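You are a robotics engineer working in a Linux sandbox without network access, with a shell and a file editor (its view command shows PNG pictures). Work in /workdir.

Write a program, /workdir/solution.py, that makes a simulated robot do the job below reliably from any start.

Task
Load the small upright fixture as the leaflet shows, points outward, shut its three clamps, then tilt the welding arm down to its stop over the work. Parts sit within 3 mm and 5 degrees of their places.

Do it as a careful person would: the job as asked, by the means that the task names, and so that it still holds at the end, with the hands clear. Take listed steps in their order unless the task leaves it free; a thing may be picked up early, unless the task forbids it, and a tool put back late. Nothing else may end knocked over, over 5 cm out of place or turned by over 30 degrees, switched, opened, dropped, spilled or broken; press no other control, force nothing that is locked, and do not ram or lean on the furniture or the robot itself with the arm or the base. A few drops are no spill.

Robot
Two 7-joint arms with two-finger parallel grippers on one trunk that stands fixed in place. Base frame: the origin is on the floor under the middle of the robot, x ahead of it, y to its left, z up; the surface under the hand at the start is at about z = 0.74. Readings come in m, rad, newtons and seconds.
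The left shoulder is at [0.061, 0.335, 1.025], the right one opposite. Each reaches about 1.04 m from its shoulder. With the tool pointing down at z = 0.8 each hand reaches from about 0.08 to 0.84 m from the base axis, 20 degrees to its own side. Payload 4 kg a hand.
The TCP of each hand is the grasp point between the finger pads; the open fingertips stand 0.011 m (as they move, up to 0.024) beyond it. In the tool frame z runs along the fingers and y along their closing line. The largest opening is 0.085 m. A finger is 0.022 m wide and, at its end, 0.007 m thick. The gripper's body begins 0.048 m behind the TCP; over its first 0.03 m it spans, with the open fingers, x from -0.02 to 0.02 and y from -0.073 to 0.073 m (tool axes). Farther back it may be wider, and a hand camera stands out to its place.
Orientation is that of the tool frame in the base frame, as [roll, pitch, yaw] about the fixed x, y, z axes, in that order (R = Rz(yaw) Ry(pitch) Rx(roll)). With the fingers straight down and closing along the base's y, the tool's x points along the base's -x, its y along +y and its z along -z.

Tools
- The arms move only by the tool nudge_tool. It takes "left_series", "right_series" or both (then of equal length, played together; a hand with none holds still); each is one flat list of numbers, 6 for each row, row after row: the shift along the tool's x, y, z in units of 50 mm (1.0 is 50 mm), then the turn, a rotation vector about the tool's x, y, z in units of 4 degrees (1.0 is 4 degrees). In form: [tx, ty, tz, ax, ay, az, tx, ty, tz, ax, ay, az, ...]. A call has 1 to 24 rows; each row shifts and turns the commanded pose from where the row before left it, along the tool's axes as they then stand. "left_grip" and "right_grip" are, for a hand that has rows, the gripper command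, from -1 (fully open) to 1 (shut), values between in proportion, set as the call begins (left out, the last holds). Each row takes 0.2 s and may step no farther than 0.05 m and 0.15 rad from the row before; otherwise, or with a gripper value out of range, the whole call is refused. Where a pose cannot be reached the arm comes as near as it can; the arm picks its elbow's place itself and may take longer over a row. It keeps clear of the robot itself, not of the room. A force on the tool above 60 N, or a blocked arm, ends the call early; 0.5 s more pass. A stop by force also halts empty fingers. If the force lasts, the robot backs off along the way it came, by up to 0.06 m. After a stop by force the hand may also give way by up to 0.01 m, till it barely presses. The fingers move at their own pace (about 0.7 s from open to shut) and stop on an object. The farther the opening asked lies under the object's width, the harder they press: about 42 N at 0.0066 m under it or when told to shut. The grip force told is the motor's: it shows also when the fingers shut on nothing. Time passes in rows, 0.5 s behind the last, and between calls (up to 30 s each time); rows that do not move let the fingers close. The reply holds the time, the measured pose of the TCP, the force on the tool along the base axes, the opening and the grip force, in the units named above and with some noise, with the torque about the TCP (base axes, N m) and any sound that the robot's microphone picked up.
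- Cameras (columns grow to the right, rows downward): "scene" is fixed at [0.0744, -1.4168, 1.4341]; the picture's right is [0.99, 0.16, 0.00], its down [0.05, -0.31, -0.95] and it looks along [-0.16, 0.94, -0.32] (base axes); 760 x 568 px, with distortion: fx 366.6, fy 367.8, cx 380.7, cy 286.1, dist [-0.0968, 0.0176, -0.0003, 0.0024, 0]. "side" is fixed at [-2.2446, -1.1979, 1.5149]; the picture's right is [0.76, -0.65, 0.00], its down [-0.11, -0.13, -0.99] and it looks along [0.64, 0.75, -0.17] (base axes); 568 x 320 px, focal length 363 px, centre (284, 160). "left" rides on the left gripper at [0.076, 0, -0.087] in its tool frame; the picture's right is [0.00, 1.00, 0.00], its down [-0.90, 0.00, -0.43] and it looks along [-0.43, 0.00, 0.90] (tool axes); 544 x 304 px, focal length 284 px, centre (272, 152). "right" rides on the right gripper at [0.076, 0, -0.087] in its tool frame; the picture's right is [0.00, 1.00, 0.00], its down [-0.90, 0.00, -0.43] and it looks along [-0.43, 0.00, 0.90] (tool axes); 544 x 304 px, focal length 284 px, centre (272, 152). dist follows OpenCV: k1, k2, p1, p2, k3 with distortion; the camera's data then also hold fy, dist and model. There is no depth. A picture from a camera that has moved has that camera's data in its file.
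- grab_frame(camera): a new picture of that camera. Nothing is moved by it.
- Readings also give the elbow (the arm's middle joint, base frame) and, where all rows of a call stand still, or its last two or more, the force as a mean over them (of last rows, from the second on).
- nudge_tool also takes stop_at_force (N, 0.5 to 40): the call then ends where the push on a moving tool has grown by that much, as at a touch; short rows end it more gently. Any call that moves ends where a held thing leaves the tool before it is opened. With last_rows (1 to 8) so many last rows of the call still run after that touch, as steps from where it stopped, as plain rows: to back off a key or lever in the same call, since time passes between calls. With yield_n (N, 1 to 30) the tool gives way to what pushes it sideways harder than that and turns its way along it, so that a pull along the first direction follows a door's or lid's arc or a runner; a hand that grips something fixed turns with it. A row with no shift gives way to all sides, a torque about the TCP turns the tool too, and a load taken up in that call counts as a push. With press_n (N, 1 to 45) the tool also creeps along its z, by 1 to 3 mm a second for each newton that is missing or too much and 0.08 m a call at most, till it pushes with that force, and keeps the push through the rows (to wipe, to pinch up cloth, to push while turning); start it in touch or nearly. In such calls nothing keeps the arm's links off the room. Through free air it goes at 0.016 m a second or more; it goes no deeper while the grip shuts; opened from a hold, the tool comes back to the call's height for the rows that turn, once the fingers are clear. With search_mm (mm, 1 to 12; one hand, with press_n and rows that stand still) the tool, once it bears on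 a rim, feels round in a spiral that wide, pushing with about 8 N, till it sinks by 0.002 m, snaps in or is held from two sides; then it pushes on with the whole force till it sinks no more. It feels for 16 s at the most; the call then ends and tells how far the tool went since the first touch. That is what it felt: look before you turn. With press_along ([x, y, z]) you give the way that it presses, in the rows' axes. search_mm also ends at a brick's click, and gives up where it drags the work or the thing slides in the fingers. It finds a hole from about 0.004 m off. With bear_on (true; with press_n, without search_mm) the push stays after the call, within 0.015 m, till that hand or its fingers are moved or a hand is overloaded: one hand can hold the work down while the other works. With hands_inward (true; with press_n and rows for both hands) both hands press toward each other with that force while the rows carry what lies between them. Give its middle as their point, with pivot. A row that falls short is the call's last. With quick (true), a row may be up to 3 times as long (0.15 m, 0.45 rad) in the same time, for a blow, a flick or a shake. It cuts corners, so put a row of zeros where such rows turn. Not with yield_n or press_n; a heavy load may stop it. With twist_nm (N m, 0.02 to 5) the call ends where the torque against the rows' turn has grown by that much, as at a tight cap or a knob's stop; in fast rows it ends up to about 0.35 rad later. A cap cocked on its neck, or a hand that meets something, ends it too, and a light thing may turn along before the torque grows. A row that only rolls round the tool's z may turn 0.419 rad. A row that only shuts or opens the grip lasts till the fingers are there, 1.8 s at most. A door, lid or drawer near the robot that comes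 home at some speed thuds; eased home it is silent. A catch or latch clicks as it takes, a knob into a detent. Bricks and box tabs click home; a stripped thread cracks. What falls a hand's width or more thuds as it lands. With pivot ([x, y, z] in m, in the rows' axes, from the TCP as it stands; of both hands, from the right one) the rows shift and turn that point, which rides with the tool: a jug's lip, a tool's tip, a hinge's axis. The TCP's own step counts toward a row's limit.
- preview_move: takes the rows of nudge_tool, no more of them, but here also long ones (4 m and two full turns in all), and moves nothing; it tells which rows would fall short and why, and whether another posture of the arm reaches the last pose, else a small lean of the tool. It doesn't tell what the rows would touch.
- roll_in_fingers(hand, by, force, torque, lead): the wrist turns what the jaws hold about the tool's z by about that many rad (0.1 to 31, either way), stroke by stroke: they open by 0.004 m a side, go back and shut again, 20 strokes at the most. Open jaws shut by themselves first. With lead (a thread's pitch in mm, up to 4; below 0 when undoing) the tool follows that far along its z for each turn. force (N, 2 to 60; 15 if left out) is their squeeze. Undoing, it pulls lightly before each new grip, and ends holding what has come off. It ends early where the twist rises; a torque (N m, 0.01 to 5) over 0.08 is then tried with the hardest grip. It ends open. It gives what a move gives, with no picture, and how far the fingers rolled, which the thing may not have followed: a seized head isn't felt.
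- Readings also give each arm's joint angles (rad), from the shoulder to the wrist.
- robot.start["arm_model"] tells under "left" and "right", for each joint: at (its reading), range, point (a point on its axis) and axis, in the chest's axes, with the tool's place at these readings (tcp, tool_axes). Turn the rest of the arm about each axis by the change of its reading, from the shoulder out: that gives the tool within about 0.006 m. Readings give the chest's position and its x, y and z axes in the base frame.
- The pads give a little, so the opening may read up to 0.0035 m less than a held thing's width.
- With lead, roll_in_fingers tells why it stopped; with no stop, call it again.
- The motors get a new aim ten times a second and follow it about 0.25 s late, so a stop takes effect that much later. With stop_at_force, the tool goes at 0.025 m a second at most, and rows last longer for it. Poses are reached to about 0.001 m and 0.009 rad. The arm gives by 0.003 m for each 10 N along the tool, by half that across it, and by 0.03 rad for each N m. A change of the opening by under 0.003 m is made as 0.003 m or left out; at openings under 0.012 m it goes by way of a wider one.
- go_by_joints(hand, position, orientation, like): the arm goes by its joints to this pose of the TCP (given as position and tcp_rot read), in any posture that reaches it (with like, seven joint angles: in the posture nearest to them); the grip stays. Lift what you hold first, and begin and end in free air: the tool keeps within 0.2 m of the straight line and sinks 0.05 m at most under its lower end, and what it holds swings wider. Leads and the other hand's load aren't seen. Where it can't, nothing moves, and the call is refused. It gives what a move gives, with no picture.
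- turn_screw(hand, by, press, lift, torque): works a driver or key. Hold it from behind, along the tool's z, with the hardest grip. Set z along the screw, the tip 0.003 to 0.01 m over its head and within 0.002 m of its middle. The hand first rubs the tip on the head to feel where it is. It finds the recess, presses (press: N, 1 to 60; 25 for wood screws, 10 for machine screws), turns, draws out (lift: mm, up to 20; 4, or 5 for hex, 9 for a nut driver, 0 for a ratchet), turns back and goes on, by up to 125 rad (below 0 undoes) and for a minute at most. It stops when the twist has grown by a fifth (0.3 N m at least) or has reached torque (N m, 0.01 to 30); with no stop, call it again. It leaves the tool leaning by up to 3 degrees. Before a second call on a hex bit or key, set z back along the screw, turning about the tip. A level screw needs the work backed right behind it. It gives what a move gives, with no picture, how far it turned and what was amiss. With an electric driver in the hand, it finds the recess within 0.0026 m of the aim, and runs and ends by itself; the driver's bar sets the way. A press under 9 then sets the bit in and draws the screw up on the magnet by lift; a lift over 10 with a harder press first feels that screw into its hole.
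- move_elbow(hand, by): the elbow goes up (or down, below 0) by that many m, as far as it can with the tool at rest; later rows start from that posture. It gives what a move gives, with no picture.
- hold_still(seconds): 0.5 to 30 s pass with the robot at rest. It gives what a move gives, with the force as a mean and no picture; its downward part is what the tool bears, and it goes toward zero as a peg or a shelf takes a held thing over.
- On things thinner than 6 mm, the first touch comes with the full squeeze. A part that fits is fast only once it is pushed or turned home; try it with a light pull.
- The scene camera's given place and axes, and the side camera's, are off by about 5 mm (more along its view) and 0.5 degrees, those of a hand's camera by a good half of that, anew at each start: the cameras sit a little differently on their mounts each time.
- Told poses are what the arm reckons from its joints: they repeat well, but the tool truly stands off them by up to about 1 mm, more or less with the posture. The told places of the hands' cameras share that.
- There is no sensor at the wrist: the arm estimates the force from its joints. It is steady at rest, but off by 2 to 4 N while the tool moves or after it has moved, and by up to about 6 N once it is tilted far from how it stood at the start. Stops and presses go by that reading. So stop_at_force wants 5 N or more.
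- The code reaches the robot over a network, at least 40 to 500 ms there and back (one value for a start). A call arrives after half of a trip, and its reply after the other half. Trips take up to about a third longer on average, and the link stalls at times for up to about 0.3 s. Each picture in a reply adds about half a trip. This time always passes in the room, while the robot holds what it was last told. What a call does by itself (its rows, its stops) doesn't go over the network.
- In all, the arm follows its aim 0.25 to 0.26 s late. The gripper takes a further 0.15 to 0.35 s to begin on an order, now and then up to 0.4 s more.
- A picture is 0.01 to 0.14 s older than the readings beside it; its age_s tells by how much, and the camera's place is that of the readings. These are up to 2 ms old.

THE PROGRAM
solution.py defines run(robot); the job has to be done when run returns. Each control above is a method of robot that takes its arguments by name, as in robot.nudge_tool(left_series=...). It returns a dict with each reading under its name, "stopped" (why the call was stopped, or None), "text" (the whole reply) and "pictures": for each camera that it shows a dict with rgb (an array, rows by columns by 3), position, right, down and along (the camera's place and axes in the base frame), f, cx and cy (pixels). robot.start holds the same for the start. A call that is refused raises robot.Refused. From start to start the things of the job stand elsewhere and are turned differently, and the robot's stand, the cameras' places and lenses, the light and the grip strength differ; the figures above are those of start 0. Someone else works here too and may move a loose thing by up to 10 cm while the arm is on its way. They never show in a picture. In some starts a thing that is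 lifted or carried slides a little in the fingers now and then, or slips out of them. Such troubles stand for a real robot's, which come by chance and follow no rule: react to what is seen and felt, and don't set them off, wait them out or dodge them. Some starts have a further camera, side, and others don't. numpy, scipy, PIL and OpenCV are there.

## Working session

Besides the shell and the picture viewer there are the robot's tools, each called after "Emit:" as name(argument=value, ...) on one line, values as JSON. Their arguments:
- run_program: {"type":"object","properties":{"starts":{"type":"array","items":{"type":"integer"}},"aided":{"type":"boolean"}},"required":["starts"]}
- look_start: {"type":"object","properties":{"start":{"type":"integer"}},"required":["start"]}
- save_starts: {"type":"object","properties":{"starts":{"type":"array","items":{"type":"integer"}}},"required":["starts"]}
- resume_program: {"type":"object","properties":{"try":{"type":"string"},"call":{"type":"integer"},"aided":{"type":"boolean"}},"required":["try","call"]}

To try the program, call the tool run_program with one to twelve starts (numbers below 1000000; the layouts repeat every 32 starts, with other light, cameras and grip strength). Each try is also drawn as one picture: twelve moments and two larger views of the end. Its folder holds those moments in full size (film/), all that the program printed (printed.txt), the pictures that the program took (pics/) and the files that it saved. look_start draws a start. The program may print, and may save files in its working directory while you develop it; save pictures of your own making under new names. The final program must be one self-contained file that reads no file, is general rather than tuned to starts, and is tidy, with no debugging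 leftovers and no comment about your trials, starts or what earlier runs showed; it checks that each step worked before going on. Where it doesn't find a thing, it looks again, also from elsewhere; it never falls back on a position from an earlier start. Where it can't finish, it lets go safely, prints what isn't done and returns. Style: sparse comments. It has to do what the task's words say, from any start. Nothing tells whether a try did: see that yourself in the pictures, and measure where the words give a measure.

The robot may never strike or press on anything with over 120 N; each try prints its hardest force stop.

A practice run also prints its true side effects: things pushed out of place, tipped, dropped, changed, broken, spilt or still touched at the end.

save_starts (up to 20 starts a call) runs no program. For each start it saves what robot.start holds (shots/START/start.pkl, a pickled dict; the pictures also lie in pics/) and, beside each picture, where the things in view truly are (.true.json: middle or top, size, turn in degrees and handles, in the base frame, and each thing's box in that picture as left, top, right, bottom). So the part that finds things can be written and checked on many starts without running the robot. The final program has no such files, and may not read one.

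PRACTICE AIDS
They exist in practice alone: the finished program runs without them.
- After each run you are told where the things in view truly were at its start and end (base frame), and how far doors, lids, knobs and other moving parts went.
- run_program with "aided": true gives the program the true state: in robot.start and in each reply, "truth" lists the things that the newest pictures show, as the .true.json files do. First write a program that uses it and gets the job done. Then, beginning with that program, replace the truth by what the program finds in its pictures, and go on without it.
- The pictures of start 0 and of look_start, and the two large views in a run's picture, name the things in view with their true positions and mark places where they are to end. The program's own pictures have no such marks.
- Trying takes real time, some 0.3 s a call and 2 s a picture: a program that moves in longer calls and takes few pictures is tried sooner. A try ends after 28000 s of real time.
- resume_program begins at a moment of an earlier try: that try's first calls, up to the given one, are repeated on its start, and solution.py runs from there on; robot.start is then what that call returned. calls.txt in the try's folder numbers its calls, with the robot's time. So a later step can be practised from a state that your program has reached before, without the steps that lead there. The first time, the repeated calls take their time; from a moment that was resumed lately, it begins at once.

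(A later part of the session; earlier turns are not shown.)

```bash
cd /workdir; cat dev/src/50_plan.py dev/src/60_watch.py
```

```text
# ---------------------------------------------------------------- getting about

RING = [(150, -240), (-10, -240), (-130, -210), (-130, -90), (-130, 90), (-130, 210), (-10, 240), (150, 240)]
FLOOR = 36
Route = namedtuple('Route', 'cost strain poses')


def polar(points):
    """Points on the bench as complex numbers round the fixture, with angle 0 in front of it."""
    return 40 - points[..., 0] + 1j * points[..., 1]


def roundabout(a, b):
    """About how far it is between points on the bench, going round the front of the fixture."""
    a, b = polar(a), polar(b)
    return np.hypot(abs(a) - abs(b), (abs(a) + abs(b)) / 2 * (np.angle(a) - np.angle(b)))


class Lattice:
    """Stations between two tool poses: a point of the tool (x, y, z), its spin about an axis and its share of the tilt."""

    def __init__(self, start, goal, point, axis):
        self.point, self.axis, self.axes = point, np.array(axis, float), Rotation.from_matrix(start[:3, :3])
        whole = Rotation.from_matrix(goal[:3, :3]) * self.axes.inv()
        *vector, scalar = whole.as_quat(canonical=True)
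        spin = 2 * np.degrees(np.arctan2(self.axis @ vector, scalar))
        self.tilt = (whole * Rotation.from_rotvec(-spin * self.axis, degrees=True)).as_rotvec(degrees=True)
        self.turns = [(spin, 1)] + [(spin - 360 * np.sign(spin), 1)] * bool(abs(spin) > 40)
        a, self.goal = tuple(carry(start, point)), tuple(carry(goal, point))
        self.start, self.lean = (*a, 0, 0), norm(self.tilt)
        self.places = {a[:2], self.goal[:2], *RING, *((min(x, p[0]), p[1]) for p in (a, self.goal) for x in (-85, -130, -170))}
        low, high = sorted((a[2], self.goal[2]))
        self.levels = {low, high, *(z for z in low + np.array((25, 60, 115, 190, 280, 390)) if abs(z - high) > 12 and z < 520)}

    def next_to(self, here):
        points = [(*p, here[2]) for p in self.places] + [(*here[:2], z) for z in self.levels] + [self.goal]
        return {point + turned for point in points for turned in [here[3:]] + self.turns * (not here[4])} - {here}

    def length(self, a, b):
        return math.hypot(math.dist(a[:3], b[:3]), 2 * (b[3] - a[3]), 2 * self.lean * (b[4] - a[4]))

    def left(self, here):
        return self.length(here, self.goal + (here[3:] if here[4] else self.turns[0]))

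    def sketch(self, turned):
        """A rough route round the front of the fixture."""
        a, b = (np.angle(polar(np.array(p))) for p in (self.start, self.goal))
        ring = [p for p in RING if min(a, b) + 0.2 < np.angle(polar(np.array(p))) < max(a, b) - 0.2][::1 if a < b else -1]
        points = [self.start[:3], *((*p, max(self.start[2], self.goal[2])) for p in ring), self.goal]
        stations = np.c_[points, np.linspace((0, 0), turned, len(points))]
        return [pose for a, b in zip(stations, stations[1:]) for pose in self.poses(a, b, 999, 45)[1:]]

    def poses(self, a, b, step, angle):
        count = max(math.dist(a[:3], b[:3]) / step, math.hypot(b[3] - a[3], self.lean * (b[4] - a[4])) / angle)
        x = np.linspace(a, b, 2 + int(count))
        axes = (Rotation.from_rotvec(x[:, 4:] * self.tilt, degrees=True)
                * Rotation.from_rotvec(x[:, 3:4] * self.axis, degrees=True) * self.axes).as_matrix()
        poses = np.tile(np.eye(4), (len(x), 1, 1))
        poses[:, :3, :3], poses[:, :3, 3] = axes, x[:, :3] - axes @ self.point
        return poses


class Cell:
    """The two arms and what is in their way. One arm works at a time, the other waits at its side."""

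    def __init__(self, robot):
        readings = dict(robot.start)
        self.robot = robot
        self.arms = [Arm(robot, name, readings) for name in ('right', 'left')]
        self.clamps, self.welder = clamp_levers(), welding_arm()
        self.parts, self.clutter, self.floor = [], np.array([BEYOND]), FLOOR
        self.random = np.random.default_rng(0)

    def other(self, arm):
        return self.arms[arm is self.arms[0]]

    def things(self, but=()):
        held = [arm.load for arm in self.arms]
        movable = [t for t in (*self.clamps, self.welder, *self.parts) if t not in but and t not in held]
        return np.concatenate([FIXTURE] + [thing.boxes() for thing in movable])

    def obstacles(self, but=()):
        return np.concatenate([self.things(but), LEAFLETS, self.clutter, [BENCH]])

    def surroundings(self, arm, planning=False, but=()):
        """The obstacles, the stand and, unless it is yet to make way, the other arm."""
        boxes, other = [self.obstacles(but), arm.base @ STAND], self.other(arm)
        if other.parked or not planning:
            tools, links = other.links(other.joints[None])
            boxes += [links[0], tools[0] @ other.boxes()]
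        return np.concatenate(boxes)

    @staticmethod
    def strain(arm, q, poses, obstacles):
        """How awkward it is to follow dense poses from each posture in q (infinite if impossible), and the last postures."""
        paths, miss = arm.chain.follow(q, inv(arm.base) @ poses)
        margin = arm.chain.margin(paths).min(1)
        bend, flex = paths[..., 3].min(1), np.abs(paths[..., 5]).min(1)
        jerk = np.abs(np.diff(paths, axis=1, prepend=q[:, None])).max((1, 2))
        cost = 6 * np.maximum(0, 0.35 - margin) + 4 * np.maximum(0, 0.6 - bend) + 2 * np.maximum(0, 0.3 - flex)
        cost[(miss > 0.004) | (margin < 0.05) | (bend < 0.3) | (jerk > 0.6)] = np.inf
        able = np.flatnonzero(np.isfinite(cost))
        if len(able):
            links = arm.links(paths[able, ::-2].reshape(-1, 7))[1].reshape(len(able), -1, 2, 4, 4)
            gap, droop = gaps(links, obstacles, 50), unit(links[:, :, 1, :3, 2])[..., 2].max(1)
            cost[able] += np.where(gap < 10, np.inf, (50 - gap) / 40 + np.maximum(0, droop - 0.3))
        return cost, paths[:, -1]

    @staticmethod
    def in_reach(arm, poses):
        span = arm.chain.span(inv(arm.base) @ poses)
        return (255 < span.min() and span.max() < 727
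                and gaps(poses[:, None] @ hand_boxes(40), arm.base @ STAND, 15).min() >= 14)

    def postures(self, arm, path, planning=False):
        """Postures from which the arm can follow a path, the best first, with their costs."""
        poses = dense(path, 45, 10)
        q = arm.chain.postures(inv(arm.base) @ poses[0]) if self.in_reach(arm, poses) else ()
        if not len(q):
            return []
        cost = self.strain(arm, q, poses, self.surroundings(arm, planning))[0] + 0.08 * np.abs(q - arm.joints).sum(1)
        cost += 0.6 * (np.abs(q[:, [0, 2]]) > 1.8).any(1) + 0.2 * np.abs(q[:, 2])
        return [(cost[k], q[k]) for k in np.argsort(cost) if np.isfinite(cost[k])]

    def route(self, arm, q, start, path, part=None, hold=None, planning=False):
        """The best way from a pose, held in one of the postures q, to a path that the arm can then follow.
        A part is carried low, over the bare bench and away from its brink, in case it should fall."""
        loaded, obstacles, things = part is not None, self.surroundings(arm, planning, [part]), self.obstacles([part])[:-1]
        if loaded:
            boxes = np.concatenate([hand_boxes(round(part.kind.width)), hold @ part.kind.boxes])
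            lattice = Lattice(start, path[0], carry(hold, part.kind.middle), (0, 0, 1))
        else:
            boxes, lattice = arm.boxes(), Lattice(start, path[0], np.zeros(3), start[:3, 2])
        least = min(4, gaps(np.array([start, path[0]])[:, None] @ boxes, obstacles, 9).min() - 1)

        def blocked(poses):
            return not self.in_reach(arm, poses) or gaps(poses[:, None] @ boxes, obstacles, least + 1).min() < least

        @lru_cache(None)
        def barred(station):
            return blocked(lattice.poses(station, station, 1, 1)[1:])

        def hazard(a, b):
            if blocked(lattice.poses(a, b, 45, 10)[1:]):
                return np.inf
            poses = lattice.poses(a, b, 10, 3)
            swept = poses[:, None] @ boxes
            gap, low = gaps(swept, obstacles, 22), lowest(swept)
            rate = 10 * (1 - gap / 22) ** 2 + np.maximum(0, self.floor - low) / 3 * (a[:2] != b[:2])
            if loaded:
                middles = poses @ (*lattice.point, 1)
                under = gaps(rod(middles[:, :3], middles[:, :3] * (1, 1, 0), 25), things, 20)
                rate += low / 60 + (20 - under.clip(0)) / 10 + np.maximum(0, 70 - brink(middles)).clip(0, 100) / 15
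            return np.inf if gap.min() < least else rate.mean()

        def outlook(station):
            return lattice.left(station) * (2 + loaded * (0.6 + (station[2] + lattice.goal[2]) / 120)) / 400

        order, reached, checks = itertools.count(), set(), 0
        heap = [(0, next(order), 0, [lattice.start], q, np.zeros(len(q)), 'reached')]
        while heap:
            total, _, cost, way, q, strain, stage = heapq.heappop(heap)
            here, steps = way[-1], []
            if stage == 'done':
                legs = [lattice.poses(a, b, 9999, 20)[1:] for a, b in zip(way, way[1:])]
                return Route(total, strain.min(), [start, *np.concatenate(legs)])
            if here in reached or checks > 2000 and here[:3] != lattice.goal or stage == 'guessed' and barred(here):
                continue
            if stage == 'guessed':
                checks += 1
                cost += lattice.length(*way[-2:]) * (1 + hazard(*way[-2:])) / 400 + 0.05
                if np.isfinite(cost):
                    more, q = self.strain(arm, q, lattice.poses(*way[-2:], 45, 10)[1:], obstacles)
                    steps, checks = [(q, np.maximum(strain, more), 'reached')], checks + 8
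            elif here[:3] == lattice.goal and here[4]:
                reached.add(here)
                ahead, q = self.strain(arm, q, dense(path, 45, 10), obstacles)
                cost, steps = cost + strain.min() / 2, [(q, ahead, 'done')]
            else:
                reached.add(here)
                for there in lattice.next_to(here) - reached:
                    guess = lattice.length(here, there) * (1 + loaded * (here[2] + there[2]) / 150) / 400 + outlook(there)
                    heapq.heappush(heap, (cost + guess + strain.min(), next(order), cost, way + [there], q, strain, 'guessed'))
            for q, strain, stage in steps:
                able = np.isfinite(strain)
                if able.any():
                    total = cost + strain.min() + outlook(here)
                    heapq.heappush(heap, (total, next(order), cost, way, q[able], strain[able], stage))
        return None

    def drive(self, arm, poses):
        """Follows some poses, feeling its way wherever they run close to something."""
        obstacles, near = (self.obstacles()[:-1], 10) if arm.load is None else (self.obstacles(), 14)
        legs = [(b, gaps(dense([a, b], 10, 3)[:, None] @ arm.boxes(), obstacles, 15).min() < near)
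                for a, b in zip(poses, poses[1:]) if max(apart(a, b)) > 0.1]
        for tight, group in itertools.groupby(legs, key=lambda leg: leg[1]):
            path = [pose for pose, _ in group]
            if tight:
                arm.go(path, step=10, touch=16)
            else:
                arm.go(path, step=32 if arm.load is None else 20)

    def travel(self, arm, path):
        """Brings an empty hand to the start of a path, in a posture that can follow it."""
        self.park(self.other(arm))
        self.arrive(arm, path)

    def arrive(self, arm, path):
        for _ in range(6):
            postures = self.postures(arm, path)
            route = postures and self.route(arm, arm.joints[None], arm.tool, path)
            log('   route', route and (round(route.cost, 2), round(route.strain, 2), len(route.poses)), postures and round(postures[0][0], 2))  # DEV
            swing = postures and (not route or route.strain > postures[0][0] + 1) and self.swing_over(arm, path, postures)
            if swing:
                way_out, stops, way_in = swing
                self.drive(arm, way_out)
                if all(arm.swing(stop) for stop in stops):
                    return self.drive(arm, way_in)
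            elif route:
                return self.drive(arm, route.poses)
            else:
                break
        raise NoWay('no way to the next pose')

    def exits(self, arm, q, pose, obstacles):
        """Ways from a pose, held in posture q, out into free air, and the postures at their ends; short ones first."""
        boxes = arm.boxes()
        least = min(4, gaps((pose @ boxes)[None], obstacles, 9)[0] - 1)
        margin = min(0.05, arm.chain.margin(q) - 0.02)
        links = min(10, gaps(arm.links(q[None])[1], obstacles, 15)[0] - 3)
        heap, seen, found = [(0, 0, 0, [pose], q)], set(), []
        while heap and len(seen) < 900:
            _, _, cost, way, q = heapq.heappop(heap)
            here = way[-1]
            if gaps((here @ boxes)[None], obstacles, 30)[0] >= 29 and all(apart(here, end)[0] > 70 for end in found):
                found.append(here)
                yield straightened(way), q
            steps = [shift(*d) for d in (*np.eye(3) * 25, *np.eye(3)[:2] * -25, here[:3, 2] * -25)]
            if here[2, 2] > -0.97:
                steps.append(about(here[:3, 3], turn(*10 * unit(np.cross(here[:3, 2], (0, 0, -1))))))
            for step in steps:
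                poses = dense([here, step @ here], 7, 2.6)[1:]
                key = (*(poses[-1, :3, 3] / 15).round(), round(20 * poses[-1, 2, 2]))
                gap = gaps(poses[:, None] @ boxes, obstacles, 30) if key not in seen else None
                if gap is None or gap.min() < least or not self.in_reach(arm, poses[-1:]):
                    continue
                seen.add(key)
                path, miss = arm.chain.follow(q[None], inv(arm.base) @ poses[1::2])
                end = path[:, -1]
                if miss[0] < 0.004 and arm.chain.margin(end)[0] > margin and gaps(arm.links(end)[1], obstacles, 15)[0] > links:
                    total = cost + 1 + 2 * np.mean((1 - gap / 30) ** 3)
                    heapq.heappush(heap, (total + (30 - gap[-1]) / 8, len(seen), total, way + [poses[-1]], end[0]))

    def swing_over(self, arm, path, postures):
        """A change of posture: the way out into free air, the stops for the joints, and the way in to the path."""
        obstacles = self.surroundings(arm)
        ways_out = list(itertools.islice(self.exits(arm, arm.joints, arm.tool, obstacles), 3))
        for _, posture in postures[:5]:
            for way_in, goal in itertools.islice(self.exits(arm, posture, path[0], obstacles), 2):
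                for way_out, q in ways_out:
                    stops = self.joint_path(arm, q, goal, obstacles)
                    if stops is not None:
                        return way_out, stops, way_in[::-1]
        return None

    def joint_path(self, arm, start, goal, obstacles):
        """Stops along a free way in joint space: two random trees grow toward each other, then corners are cut."""
        def line(a, b, step):
            return np.linspace(a, b, 2 + int((np.abs(b - a) * (1, 1, 1, 1, 1, 1, 0.4)).max() / step))

        def clearance(q):
            tools, links = arm.links(q)
            ahead = 100 + (inv(arm.base) @ tools)[:, 0, 3]
            refused = np.min([np.full(len(q), 45.), *(60 * norm(q - bad, axis=1) for bad in arm.refused)], 0)
            return np.min([gaps(tools[:, None] @ arm.boxes(), obstacles, 45), gaps(links, obstacles, 20) + 20, ahead, refused], 0)

        ends = np.array([start, goal])
        at_ends = np.maximum(clearance(ends) - 6, (-99, 10))

        def free(a, b):
            for q in (line(a, b, 0.3), line(a, b, 0.04)):
                needed = (at_ends + 30 * norm(q[:, None] - ends, axis=2)).min(1).clip(None, 35)
                if (clearance(q) < needed).any():
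                    return False
            return True

        def split(a, b):
            points = arm.links(np.linspace(a, b, 7))[0][:, :3, 3]
            bow = norm(points - np.linspace(points[0], points[-1], 7), axis=1).max()
            return [b] if bow < 35 and len(line(a, b, 0.9)) < 3 else split(a, (a + b) / 2) + split((a + b) / 2, b)

        trees, stops = [[[start]], [[goal]]], [start, goal] if free(start, goal) else None
        for attempt in range(160 if stops is None and free(goal, goal) else 0):
            grown, other = trees[attempt % 2], trees[1 - attempt % 2]
            aim = start + self.random.random() * (goal - start) + self.random.normal(0, 0.25 + attempt / 200, 7)
            aim = np.clip(aim, arm.chain.range[:, 0] + 0.15, arm.chain.range[:, 1] - 0.15)
            branch = min(grown, key=lambda b: norm(b[-1] - aim))
            q = branch[-1] + (aim - branch[-1]) * min(1, 1.2 / norm(aim - branch[-1]))
            if free(branch[-1], q):
                grown.append(branch + [q])
                facing = min(other, key=lambda b: norm(b[-1] - q))
                if free(q, facing[-1]):
                    stops = (grown[-1] + facing[::-1])[::1 - 2 * (attempt % 2)]
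                    break
        if stops is None:
            return None
        path = [start]
        while len(stops) > 1:
            stops = stops[next(k for k in range(len(stops) - 1, 0, -1) if k == 1 or free(stops[0], stops[k])):]
            path += split(path[-1], stops[0])
        return path[1:]

    def park(self, arm):
        if not arm.parked:
            self.arrive(arm, [arm.base @ shift(230, arm.side * 680, 1200) @ turn(z=arm.side * 35) @ DOWN])
            arm.parked = True
# ---------------------------------------------------------------- finding things

BENCH_GRID = Grid(-260, 460, -380, 500, 2)


class Watch(Cell):
    """Keeps the model of the cell in step with what the hand cameras show."""

    def __init__(self, robot):
        super().__init__(robot)
        self.free, self.arms_in_use = None, []

    def snap(self, arm):
        arm.rest()
        view = View(arm, arm.call('grab_frame', camera=arm.name)['pictures'][arm.name])
        keep_shot(self, view)  # DEV
        if arm.calibrated:
            self.register(view)
        return view

    def blockers(self, but=None):
        loads = [arm.load.boxes() for arm in self.arms if arm.load not in (None, but)]
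        return np.concatenate([self.things([but]), *loads])

    def calibrate(self, arm, views):
        """Fits the fixture's place and the camera's seat on the gripper to views of the fixture and the fingers."""
        def fixture(x, k):
            return inv(twist(x) @ arm.mean_base @ views[k].told @ twist(x[12 + 6 * k:]) @ twist(x[6:]))

        fingers = [Sighting(view, PAD_EDGES, lambda x: inv(arm.mount @ twist(x[6:])), on_hand=True) for view in views]
        sightings = fingers + [Sighting(view, FIXTURE_EDGES, lambda x, k=k: fixture(x, k), self.blockers())
                               for k, view in enumerate(views)]
        spread = np.r_[15, 15, 1.5, 0.08, 0.08, 3, 3, 3, 5, 0.4, 0.4, 0.4, (0.3, 0.3, 0.3, 0.05, 0.05, 0.05) * len(views)]
        seats = []
        for seat in itertools.product((0, -4, 4), (0, -4, 4), (0, -6, 6, -12, 12)):
            x = align(fingers[:1], spread[:12], (6, 4, 2.5, 1.5), np.r_[np.zeros(6), seat, 0, 0, 0])
            seats.append((fingers[0].support, np.pad(x, (0, 6 * len(views)))))
        quality, x = 0, max(seats, key=lambda item: item[0])[1]
        for attempt in range(10):
            guess = x + bool(attempt) * self.random.normal(0, np.minimum(spread, 5)) * (np.arange(len(x)) < 6)
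            guess = align(sightings, spread, (12, 9, 7, 6, 5, 4, 3, 2, 1.5, 1.5), guess)
            if support(sightings) > quality:
                quality, x = support(sightings), guess
            if quality > 0.82 or quality > 0.72 and attempt > 2:
                break
        log('calibrate', arm.name, attempt, round(quality, 2), x[:6], x[6:12], [(s.count, round(s.support, 2)) for s in sightings])  # DEV
        if quality > 0.6:
            arm.base = arm.mean_base = twist(x) @ arm.mean_base
            arm.lens, arm.calibrated = twist(x[6:]), True
            for k, view in enumerate(views):
                view.nudge = x[12 + 6 * k:][:6]
            arm.wood = np.median([self.wood_colour(view) for view in views])
            if not self.other(arm).calibrated:
                self.other(arm).base = self.other(arm).mean_base = arm.base

    def register(self, view):
        """Takes up the arm's small error in its present posture from the fixture's edges."""
        arm = view.arm
        sighting = Sighting(view, FIXTURE_EDGES, lambda x: inv(arm.mean_base @ view.told @ twist(x) @ arm.lens), self.blockers())
        x = align([sighting], (0.8, 0.8, 0.8, 0.12, 0.12, 0.12), (3, 2, 1.5))
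        log('register', x, sighting.count, round(sighting.support, 2))  # DEV
        if sighting.count > 40 and sighting.support > 0.35:
            view.nudge = x
        arm.base = arm.mean_base @ view.told @ twist(view.nudge) @ inv(view.told)

    def open_pixels(self, view, but=None):
        """The pixels in which neither the hand nor the fixture or a part in it stands."""
        fixed = [t.boxes() for t in (*self.clamps, self.welder, *self.parts) if t is not but and getattr(t, 'slot', True)]
        return ~view.hand_mask() & ~view.cover([carry(b, CORNERS) for b in np.concatenate([FIXTURE, *fixed])], 2)

    def wood_colour(self, view):
        bench = view.cover([carry(shift(x, y), square(30, 0)) for x in range(-130, 200, 60) for y in range(-250, 320, 60)])
        return np.percentile(view.warm[bench & self.open_pixels(view)], 60)

    def metal(self, view, but=None):
        """1 where a picture shows bare metal, -1 where it shows the bench, 0 where it cannot tell."""
        return ((view.arm.wood - 0.25 - view.warm) / 0.1).clip(-1, 1) * self.open_pixels(view, but)

    @staticmethod
    def outline_match(kind, pose, views, metal):
        """How well a lying part's top shows as metal with bench around it, 1 at best; its sides mirror the bench."""
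        solids = [carry(pose, solid) for solid in kind.solids]
        top = solids[0][solids[0][:, 2] > solids[0][:, 2].max() - 1]
        inside = np.concatenate([e[view.cover([top])] for view, e in zip(views, metal)])
        around = np.concatenate([e[view.cover(solids, 4) & ~view.cover(solids, 1)] for view, e in zip(views, metal)])
        return (inside.sum() / max(np.count_nonzero(inside), 30) - around.sum() / max(np.count_nonzero(around), 30)) / 2

    def fit_part(self, part, pose, views, spread, reaches, shade=0.3):
        """Refines a part's pose; spread is along and about the world's axes at the part's middle."""
        middle = carry(pose, part.kind.middle)

        def moved(x):
            return about(middle, twist(x)) @ pose

        def place(x, view):
            return inv(view.pose) @ moved(x)

        blockers = np.concatenate([inv(pose) @ self.blockers(part), part.kind.shades])
        sightings = [Sighting(view, part.kind.edges, lambda x, view=view: place(x, view), blockers, shade) for view in views]
        x = align(sightings, spread, reaches)
        return Match(moved(x), sightings)

    @staticmethod
    def hull(views, metal, height):
        """A map of the bench at some height: 1 where the views show metal, -1 where they show the bench."""
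        layers = np.array([view.flatten(e, BENCH_GRID, height) for view, e in zip(views, metal)])
        return (layers.sum(0) / np.maximum((np.abs(layers) > 0.05).sum(0), 1)).astype(np.float32)

    @staticmethod
    def footprints(hull, length, width, count=6):
        """The best places for a rectangle of metal with bench around it."""
        cell, size = BENCH_GRID.cell, 580
        found = []
        for yaw in range(0, 90 if length == width else 180, 4):
            warp = cv2.getRotationMatrix2D((hull.shape[1] / 2, hull.shape[0] / 2), -yaw, 1)
            warp[:, 2] += size / 2 - np.array(hull.shape[::-1]) / 2
            turned = cv2.warpAffine(hull, warp, (size, size))

            def total(image, margin):
                return cv2.boxFilter(image, -1, ((width + margin) // cell | 1, (length + margin) // cell | 1), normalize=False)

            known = (np.abs(turned) > 0.05).astype(np.float32)
            area = length * width / cell ** 2
            inside = total(turned, -3) / np.maximum(total(known, -3), 0.5 * area)
            around = (total(turned, 14) - total(turned, 2)) / np.maximum(total(known, 14) - total(known, 2), (length + width) * 1.5)
            score = (inside - around) / 2
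            for i, j in np.argwhere((score > 0.62) & (score == cv2.dilate(score, np.ones((9, 9))))):
                column, row = cv2.invertAffineTransform(warp) @ (j, i, 1)
                found.append((score[i, j], BENCH_GRID.origin + cell * np.array([row, column]), yaw))
        best = []
        for score, place, yaw in sorted(found, key=lambda item: -item[0]):
            if len(best) < count and on_bench(place) and all(norm(place - pose[:2, 3]) > 30 for pose in best):
                best.append(shift(*place) @ turn(z=yaw))
        return best

    def find_lying(self, views, kinds):
        """Parts of these kinds that the views show lying on the bench, the surest first."""
        metal, found = [self.metal(view) for view in views], []
        for kind in kinds:
            probe = Part(kind, np.eye(4))
            length, width, height = np.ptp(carry(kind.rests[0], kind.solids[0]), axis=0).round().astype(int)
            for place in self.footprints(self.hull(views, metal, height), length - 12 * (kind is UPRIGHT), width):
                poses = [place @ rest for rest in kind.rests]
                fits = [self.fit_part(probe, pose, views, (8, 8, 0.3, 0.2, 0.2, 5), (6, 4, 2.5, 1.5)) for pose in poses]
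                rated = [(self.outline_match(kind, fit.pose, views, metal), fit) for fit in fits]
                outline, fit = max(rated, key=lambda r: r[0] + 0.3 * r[1].support)
                log('   cand', kind.name, pp(fit.pose), [(round(r[0], 2), round(r[1].support, 2)) for r in rated], round(fit.weight))  # DEV
                if outline > 0.7 and fit.support > 0.35 and fit.weight > 9:
                    found.append((outline + 0.3 * fit.support, Part(kind, fit.pose)))
        return [part for _, part in sorted(found, key=lambda item: -item[0])]
```

```bash
cd /workdir; cat dev/src/65_look.py dev/src/80_job.py
```

```text
    def look(self, arm, points, distance, heading=0., like=None, then=(), but=None, elevation=68):
        """A picture of some points from about a distance and a heading, or with the hand turned about as in 'like';
        if possible in a posture that can go on through the poses in 'then'."""
        points = np.atleast_2d(points)
        middle, blockers, obstacles = points.mean(0), self.blockers(but), self.obstacles()
        wanted = [] if like is None else [(like @ arm.mount)[:3, :3]]
        wanted += [(turn(z=heading + a) @ turn(y=e - 65) @ DOWN @ arm.mount)[:3, :3]
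                   for a in range(0, 360, 30) for e in (elevation, elevation - 17, elevation + 17)]
        options = []
        for axes, far in itertools.product(wanted, (1, 1.25, 0.85, 1.6, 2)):
            camera = frame(axes, middle) @ turn(x=-7) @ shift(z=-distance * far)
            seen = carry(inv(camera), points)
            seen = (np.abs(seen[:, :2] / seen[:, 2:] - (0, -0.12)) < (0.85, 0.38)).all(1) & ~hidden(points, camera[:3, 3], blockers)
            cost = apart(frame(axes), frame(wanted[0]))[1] / 90 + 2 * abs(far - 1) + 5 * (1 - seen.mean())
            options.append((cost, camera @ inv(arm.mount)))
        options.sort(key=lambda option: option[0])
        tools = (tool for _, tool in options if gaps((tool @ hand_boxes(round(OPEN)))[None], obstacles, 25)[0] >= 24
                 and self.postures(arm, [tool], planning=True))
        for tool in itertools.islice(tools, 3):
            try:
                self.travel(arm, [tool, *then] if self.postures(arm, [tool, *then], planning=True) else [tool])
            except NoWay:
                continue
            if arm.width < OPEN - 3:
                arm.grip(OPEN)
            return self.snap(arm)
        raise NoWay('no place to look from')

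    def look_with_either(self, points, distance, **options):
        """The same with the working hand or, if that cannot get there, with the other."""
        *others, last = sorted(self.arms_in_use, key=lambda arm: arm.parked)
        for arm in others:
            with suppress(NoWay):
                return self.look(arm, points, distance, **options)
        return self.look(last, points, distance, **options)

    def find_fixture(self):
        """Ties both arms and their cameras to the fixture; returns the views that were taken for it."""
        views = [View(arm, self.robot.start['pictures'][arm.name]) for arm in self.arms]
        pose, score = spot_fixture(views, self.clamps)
        for yaw, arm in itertools.product((0, 30, -30), self.arms):
            if score > 0.65:
                break
            arm.move([arm.base @ shift(*arm.told[:2, 3], 1230) @ turn(z=yaw) @ DOWN])
            views.append(self.snap(arm))
            pose, score = spot_fixture(views, self.clamps)
        if score < 0.45:
            raise Missing('the fixture was not found')
        for arm in self.arms:
            arm.base = arm.mean_base = inv(pose) @ arm.base
        for arm in self.arms[::-1]:
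            for k, (x, y, heading) in enumerate(((0, 60, 15), (60, 150, 75), (0, 0, 0), (0, 40, 40))):
                if not arm.calibrated:
                    with suppress(NoWay):
                        views.append(self.look(arm, (x, arm.side * y, 30), 440, -arm.side * heading))
                    if k:
                        self.calibrate(arm, [view for view in views if view.arm is arm])
        self.arms_in_use = [arm for arm in self.arms if arm.calibrated]
        if not self.arms_in_use:
            raise Missing('the fixture could not be made out')
        return [view for view in views if view.arm.calibrated]

    def map_bench(self, views):
        """Marks where the bench is bare, but for the parts, and what else stands on it."""
        odd = []
        for view in views:
            known = self.open_pixels(view) & ~view.cover([carry(b, CORNERS) for p in self.parts for b in p.boxes()], 3)
            odd.append(np.where(np.abs(view.warm - view.arm.wood - 0.07) > 0.33, 1., -1.) * known)
        self.free = self.hull(views, odd, 0) < -0.5
        for part in self.parts:
            offsets = carry(inv(part.pose), BENCH_GRID.level(part.middle[2])) - part.kind.middle
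            self.free |= (np.abs(offsets) < np.ptp(part.kind.points, axis=0) / 2 + 25).all(2)
        self.free &= on_bench(BENCH_GRID.points)
        tops = ((self.hull(views, odd, 18) > 0.4) & on_bench(BENCH_GRID.points)).astype(np.uint8)
        boxes = [BEYOND]
        for outline in cv2.findContours(cv2.morphologyEx(tops, cv2.MORPH_OPEN, np.ones((6, 6))), cv2.RETR_EXTERNAL,
                                        cv2.CHAIN_APPROX_SIMPLE)[0]:
            centre, (a, b), yaw = cv2.minAreaRect(BENCH_GRID.points[outline[:, 0, 1], outline[:, 0, 0]].astype(np.float32))
            boxes.append(shift(*centre) @ turn(z=yaw) @ box(-a / 2 - 2, a / 2 + 2, -b / 2 - 2, b / 2 + 2, 0, 25))
        self.clutter = np.array(boxes)
        log('clutter', [(b[:2, 3].round(), norm(b[:3, :2], axis=0).round()) for b in boxes[1:]])  # DEV

    def missing(self):
        return [kind for kind, count in NEEDED.items() if sum(part.kind is kind for part in self.parts) < count]

    def adopt(self, parts):
        for part in parts:
            if part.kind in self.missing() and all(gaps(part.boxes()[None], p.boxes(), 1)[0] > -4 for p in self.parts):
                self.parts.append(part)
                self.clutter = self.clutter[gaps(self.clutter, part.boxes(), 1) > -4]
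                log('part', part.kind.name, pp(part.pose), log_truth(self, part))  # DEV

    def survey(self, views, near=None):
        """Looks the bench over, first near some point, until all the parts have turned up."""
        stops = [] if near is None else [(*near[:2], 0), (*near[:2], math.copysign(70, -near[1]))]
        stops += [(-90, -90, 0), (-90, 110, 0), (110, -150, 90), (110, 260, -70), (150, -60, 150), (260, 280, 0),
                  (150, 120, -140), (-90, 0, 80), (-90, 0, -80), (280, -150, 60), (-60, 300, 0), (-60, -220, 0)]
        self.tag = 'survey'  # DEV
        if views:
            self.adopt(self.find_lying(views, self.missing()))
        for x, y, heading in stops:
            if self.missing():
                with suppress(NoWay):
                    views.append(self.look_with_either((x, y, 0), 400, heading=heading))
                    for some in (views, views[-1:])[len(views) < 2:]:
                        self.adopt(self.find_lying(some, self.missing()))
        if self.missing():
            raise Missing(f'the {self.missing()[0].name} was not found')

    def locate(self, part, views, reach, tilt=0.3, shade=0.3, glimpse=False):
        """Finds a part anew within reach of where it is thought to be; unless it is a glimpse, whichever way round."""
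        kind, middle, offsets = part.kind, part.middle, np.arange(-reach, reach + 1, 2)
        moves = np.array([shift(x, y) @ about(middle, turn(z=yaw))
                          for x in offsets for y in offsets for yaw in offsets[np.abs(offsets) < 9]])
        ways = [part.pose @ way for way in kind.ways_round[:1 if glimpse else None] if (part.pose @ way)[2, 2] > -0.5]
        poses = np.concatenate([moves @ way for way in ways])
        borne, whole = sum(view.scan(kind.edges, inv(view.pose) @ poses, self.open_pixels(view, part)) for view in views)
        fits = [self.fit_part(part, pose, views, (reach / 4, reach / 4, tilt, tilt, tilt, reach / 4), (4, 2.5, 1.5), shade)
                for pose in [part.pose, *leaders(poses, borne - whole / 2, kind.points, 10)]]
        fit = max(fits, key=lambda fit: fit.evidence + 1.5 * (apart(fit.pose, part.pose)[1] < 30)
                  - 3 * norm(carry(fit.pose, kind.middle) - middle) / reach)
        log('locate', kind.name, change(part.pose, fit.pose), round(fit.support, 2), round(fit.weight), [round(f.evidence) for f in fits], end=' ')  # DEV
        part.pose = fit.pose
        log(pp(part.pose), log_truth(self, part))  # DEV
        if fit.evidence < -3 if glimpse else fit.support < 0.5:
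            raise Lost(part)

    def inspect(self, arm, part, like, then):
        """Takes a good look at a loose part before the hand closes in on it."""
        points = carry(part.pose, np.unique(part.kind.points.round(-1), axis=0) * 0.9 + 0.1 * part.kind.middle)
        self.tag = 'inspect ' + part.kind.name  # DEV
        view = self.look(arm, points, 170 + 0.6 * np.ptp(points, axis=0).max(), like=like, then=then, but=part)
        self.locate(part, [view], 12)

    def check_hold(self, arm):
        """Measures how the load sits in the fingers."""
        arm.mind_load()
        self.tag = 'hold ' + arm.load.kind.name  # DEV
        before = arm.hold  # DEV
        arm.hold, arm.down = self.fit_hold(arm, self.snap(arm)), -arm.tool[2, :3]
        arm.load.pose = arm.tool @ arm.hold
        log('hold', (carry(arm.hold @ inv(before), PADS) - PADS), change(before, arm.hold)[3:], log_truth(self, arm.load))  # DEV
        arm.mind_load()

    @staticmethod
    def fit_hold(arm, view):
        """A load can slide downward between the pads and turn about their closing line."""
        kind, to_camera = arm.load.kind, inv(arm.mount @ arm.lens)

        def fitted(hold):
            sighting = Sighting(view, kind.edges, lambda x: to_camera @ about(PADS, twist(x)) @ hold, kind.shades, 0.7)
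            x = align([sighting], (1.5, 0.3, 1.5, 0.3, 1.5, 0.3), (4, 3, 2, 1.5))
            return Match(about(PADS, twist(x)) @ hold, [sighting])

        def merit(fit):
            slide, pivot = apart(inv(arm.hold) @ shift(*PADS), inv(fit.pose) @ shift(*PADS))
            return fit.evidence - slide / 5 - pivot / 3 + 2 * (fit is fits[0])

        downs = unit(np.array([arm.down, -arm.tool[2, :3], arm.down - arm.tool[2, :3]]) * (1, 0, 1))
        slides = np.array([down * slide + np.cross(down, (0, side, 0))
                           for down in downs for slide in np.arange(-3, 31, 1.5) for side in (-3.6, -1.8, 0, 1.8, 3.6)])
        pivots = np.arange(-24, 25, 2)
        holds = np.array([shift(*slide) for slide in slides])[:, None] @ [about(PADS, turn(y=a)) @ arm.hold for a in pivots]
        holds, odds = holds.reshape(-1, 4, 4), np.add.outer(norm(slides, axis=1), 2 * np.abs(pivots)).ravel() / 200
        borne, whole = view.scan(kind.edges, to_camera @ holds, ~view.hand_mask())
        fits = [fitted(hold) for hold in [arm.hold, *leaders(holds, borne / (whole + 2) - odds, kind.points, 10, 3)]]
        log('   fits', [(round(merit(f)), round(f.support, 1)) for f in fits])  # DEV
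        return max(fits, key=merit).pose

    def lever_angle(self, arm, lever):
        """Looks where a lever's coloured grip stands."""
        self.tag = 'after ' + lever.name  # DEV
        angles = np.arange(-15, lever.travel + 16)
        points = np.array([carry(lever.pose(a), [(lever.radius + r, 0, 0) for r in range(-9, 10, 3)]) for a in angles])
        view = self.look(arm, points[15:-15:8, 3], 170 + lever.radius, like=arm.tool, but=lever)
        pixels = view.project(carry(inv(view.pose), points)).astype(np.float32)
        shown = cv2.remap(view.colour(lever.colour).astype(np.float32), pixels, None, cv2.INTER_LINEAR).mean(1)
        shown *= np.abs(angles - angles[shown.argmax()]) < 700 / lever.radius
        log('lever', lever.name, round(shown.max(), 2), np.average(angles, weights=shown + 1e-9).round(1), lever_now(self))  # DEV
        if shown.max() < 0.3:
            raise Setback(f'the {lever.name} is not to be seen')
        return float(np.average(angles, weights=shown).clip(0, lever.travel))
# ---------------------------------------------------------------- the job

class Job(Handler):
    def __init__(self, robot):
        super().__init__(robot)
        self.slots, self.intent, self.checked = fixture_slots(), None, False

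    def next_transfer(self, slot):
        """The part to be moved for a slot's sake, and its transfer."""
        held = [arm.load for arm in self.arms if arm.load]
        loose = sorted((p for p in self.parts if p.kind is slot.kind and not p.slot), key=lambda p: self.remoteness(p, slot))
        intent, self.intent = self.intent, None
        if held and intent and (plan := self.refitted(intent)) and self.passable(plan):
            return held[0], plan
        if held:
            wishes = [(held[0], slot)] * (held[0].kind is slot.kind) + [(held[0], None)]
        else:
            wishes = [(part, None) for part in self.hemmed_in(slot) if slot.kind is UPRIGHT] + [(part, slot) for part in loose]
        for part, goal in wishes:
            if plan := self.plan(part, goal):
                return part, plan
        raise NoWay(f'no way to move the {slot.kind.name} on')

    def fill(self, slot):
        """One step toward having a slot's part in it."""
        part, plan = self.next_transfer(slot)
        log('PUT' if plan.arm.load else 'PICK', slot.name, plan.arm.name, plan.place.name or None, 0, pp(plan.pick @ inv(DOWN)), pp(plan.release))  # DEV
        pose = plan.path[-1] if plan.arm.load else plan.pick
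        try:
            if plan.arm.load:
                self.put(plan)
            else:
                self.pick(part, plan)
                self.intent = plan.arm.load and plan
        except Setback:
            self.failures.append((plan.arm, pose))
            raise

    @staticmethod
    def remoteness(part, slot):
        return norm(part.middle - slot.pose[:3, 3]) - 10 * part.middle[2]

    def check_slots(self):
        """Looks at all the parts in the fixture from two sides."""
        self.tag = 'check'  # DEV
        points = np.concatenate([carry(slot.pose, [(-15, 0, 0), 2 * slot.kind.middle - (15, 0, 0)]) for slot in self.slots])
        views = [self.look_with_either(points, 330, heading=heading, elevation=42) for heading in (20, -20)]
        self.checked = True
        for slot in self.slots[:1:-1]:
            self.check_slot(slot, views)

    def choose(self, paths, width, lever):
        """The roomiest and easiest of some (cost, path) for the hand at a lever, and the arm for it."""
        obstacles, best = self.obstacles([lever]), (np.inf, None, None)
        for cost, path in paths:
            gap = gaps(dense(path, 10, 5)[:, None] @ hand_boxes(width), obstacles, 15).min()
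            for arm in self.arms_in_use if gap > 3 else ():
                total = cost + 6 / gap + 0.5 * arm.parked + self.misgiving(arm, path[0])
                if total < best[0]:
                    best = min(best, (total + self.least_strain(arm, path), arm, path), key=lambda option: option[0])
        if best[1] is None:
            raise NoWay(f'the {lever.name} is out of reach')
        self.failures.append((best[1], best[2][0]))
        return best[1:]

    def shut(self, lever):
        """Pushes a clamp's grip round with the closed fingertips until it has snapped over and bears on its stop."""
        def tool(tips, lean, yaw):
            return shift(*tips) @ turn(y=-lean) @ turn(z=yaw) @ DOWN @ shift(z=-tip(0))

        angles, paths = np.arange(-10, 112, 10), []
        for lean in (0, 12, 24):
            if lever is self.clamps[2]:
                arc = [carry(lever.pose(a), (42, -15, 0)) for a in angles[1:]]
                paths += [(lean / 20, [tool(p, lean, yaw) for p in [arc[0] + (18, 0, 0), *arc, arc[-1] - (2, 0, 4)]])
                          for yaw in (90, -90)]
            else:
                way = -np.sign(lever.hinge[1, 3])
                paths += [(abs(lean - 12) / 40 + abs(share - 0.7) + flip / 300,
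                           [tool(carry(lever.pose(a), (46, -20, 0)) - (0, 0, 10), lean, flip + way * share * (a + 10)) for a in angles])
                          for share in (0.7, 0.45) for flip in (0, 180)]
        arm, path = self.choose([(cost, [backed(path[0], 45), *path]) for cost, path in paths], 0, lever)
        self.travel(arm, path)
        self.tag = 'before ' + lever.name  # DEV
        self.snap(arm)
        arm.grip(0)
        arm.go(path[1:2], step=5, touch=10)
        if not arm.move(path[2:-3], step=4, touch=25):
            arm.move(path[-3:], step=2, touch=10)
        reached = min(range(len(path)), key=lambda k: apart(path[k], arm.tool)[0])
        lever.angle = min(lever.travel, 10 * reached)
        back = path[max(1, min(reached - 1, len(path) - 5))]
        arm.go([back, backed(back, 45)], step=8, touch=20)
        lever.angle = self.lever_angle(arm, lever)
        lever.home = lever.angle > lever.travel - 10

    def tilt(self, lever):
        """Leads the welding arm by its handle down to its stop."""
        def tool(angle, lean, share, yaw):
            return shift(*lever.grip(angle)) @ turn(y=-lean - share * angle) @ turn(z=yaw) @ DOWN @ shift(z=-8)

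        angles = [lever.angle, *np.arange(lever.angle + 4, 48, 4), max(48, lever.angle), 58]
        paths = [(abs(share - 0.5) + abs(lean - 10) / 60 + yaw / 300, [tool(a, lean, share, yaw) for a in angles])
                 for lean in (-10, 0, 10, 22, 35) for share in (0.7, 0.5, 0.3) for yaw in (0, 180)]
        arm, path = self.choose([(cost, [backed(path[0], 55), *path]) for cost, path in paths], 50, lever)
        self.travel(arm, path)
        arm.grip(50)
        self.tag = 'before ' + lever.name  # DEV
        self.snap(arm)
        arm.go(path[1:2], step=5, touch=10)
        arm.grip(20)
        borne = 19 < arm.width < 30 and (arm.move(path[2:-1], step=5, touch=20) or arm.move(path[-1:], step=2, touch=11))
        x, y, _ = carry(inv(lever.hinge), carry(arm.tool, (0, 0, 8)))
        lever.angle = felt = math.degrees(math.atan2(y, x))
        arm.grip(50)
        arm.go([backed(arm.tool, 55)], step=8, touch=20)
        lever.angle = self.lever_angle(arm, lever)
        log('felt', felt)  # DEV
        lever.home = bool(borne) and felt > lever.travel - 2 and lever.angle > lever.travel - 4

    def to_do(self):
        """The steps that remain, in the leaflet's order."""
        steps = [(f'load the {slot.name}', partial(self.fill, slot)) for slot in self.slots if not slot.part]
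        steps += [('check the parts', self.check_slots)] * (not self.checked)
        steps += [(f'shut the {lever.name}', partial(self.shut, lever)) for lever in self.clamps if not lever.home]
        return steps + [('tilt the welding arm', partial(self.tilt, self.welder))] * (not self.welder.home)

    def draw_back(self):
        """Takes an empty hand away from whatever it may be touching."""
        for arm in self.arms:
            if not arm.parked and not arm.load and gaps((arm.tool @ arm.boxes())[None], self.obstacles(), 20)[0] < 19:
                arm.move([backed(arm.tool, CLEAR)], step=4, touch=10)

    def search(self, part):
        """Looks for a part that has been moved or has fallen; till then the hands keep above it."""
        arm, = [arm for arm in self.arms if not arm.parked]
        if arm.width < part.kind.width + 8:
            arm.grip(part.kind.width + 14)
        self.draw_back()
        self.parts.remove(part)
        if part.slot:
            part.slot.part = None
        self.floor = FLOOR + np.ptp(part.kind.points[:, 2])
        self.survey([], part.middle)
        self.floor = FLOOR

    def work(self):
        views = self.find_fixture()
        self.survey(views)
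        self.map_bench(views)
        tries = Counter()
        while self.to_do():
            name, step = self.to_do()[0]
            tries[name] += 1
            if tries[name] > (40 if name.startswith('load') else 4):
                return
            try:
                step()
            except Lost as lost:
                print(f'{name}: {lost}')
                log('SETBACK', lost)  # DEV
                self.search(lost.part)
            except Setback as setback:
                print(f'{name}: {setback}')
                log('SETBACK', setback)  # DEV
                tries[name] += 3 * name.startswith('load')
                self.draw_back()

    def leave(self):
        """Sets down what is still held and takes both hands out of the way."""
        for arm in sorted(self.arms_in_use, key=lambda arm: arm.parked):
            for _ in range(3):
                with suppress(Setback):
                    if arm.load and (plan := self.plan(arm.load, None)):
                        self.put(plan)
            with suppress(Setback):
                self.park(arm)


def run(robot):
    job = Job(robot)
    try:
        job.work()
    except (Missing, Setback) as trouble:
        print(trouble)
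        log('GIVING UP', trouble)  # DEV
    except Exception:  # DEV
        save_shots(robot)  # DEV
        raise  # DEV
    job.leave()
    left = [name for name, _ in job.to_do()]
    print('Not done: ' + ', '.join(left) + '.' if left else 'The fixture is loaded and clamped, the welding arm is down.')
    save_shots(robot)  # DEV
```

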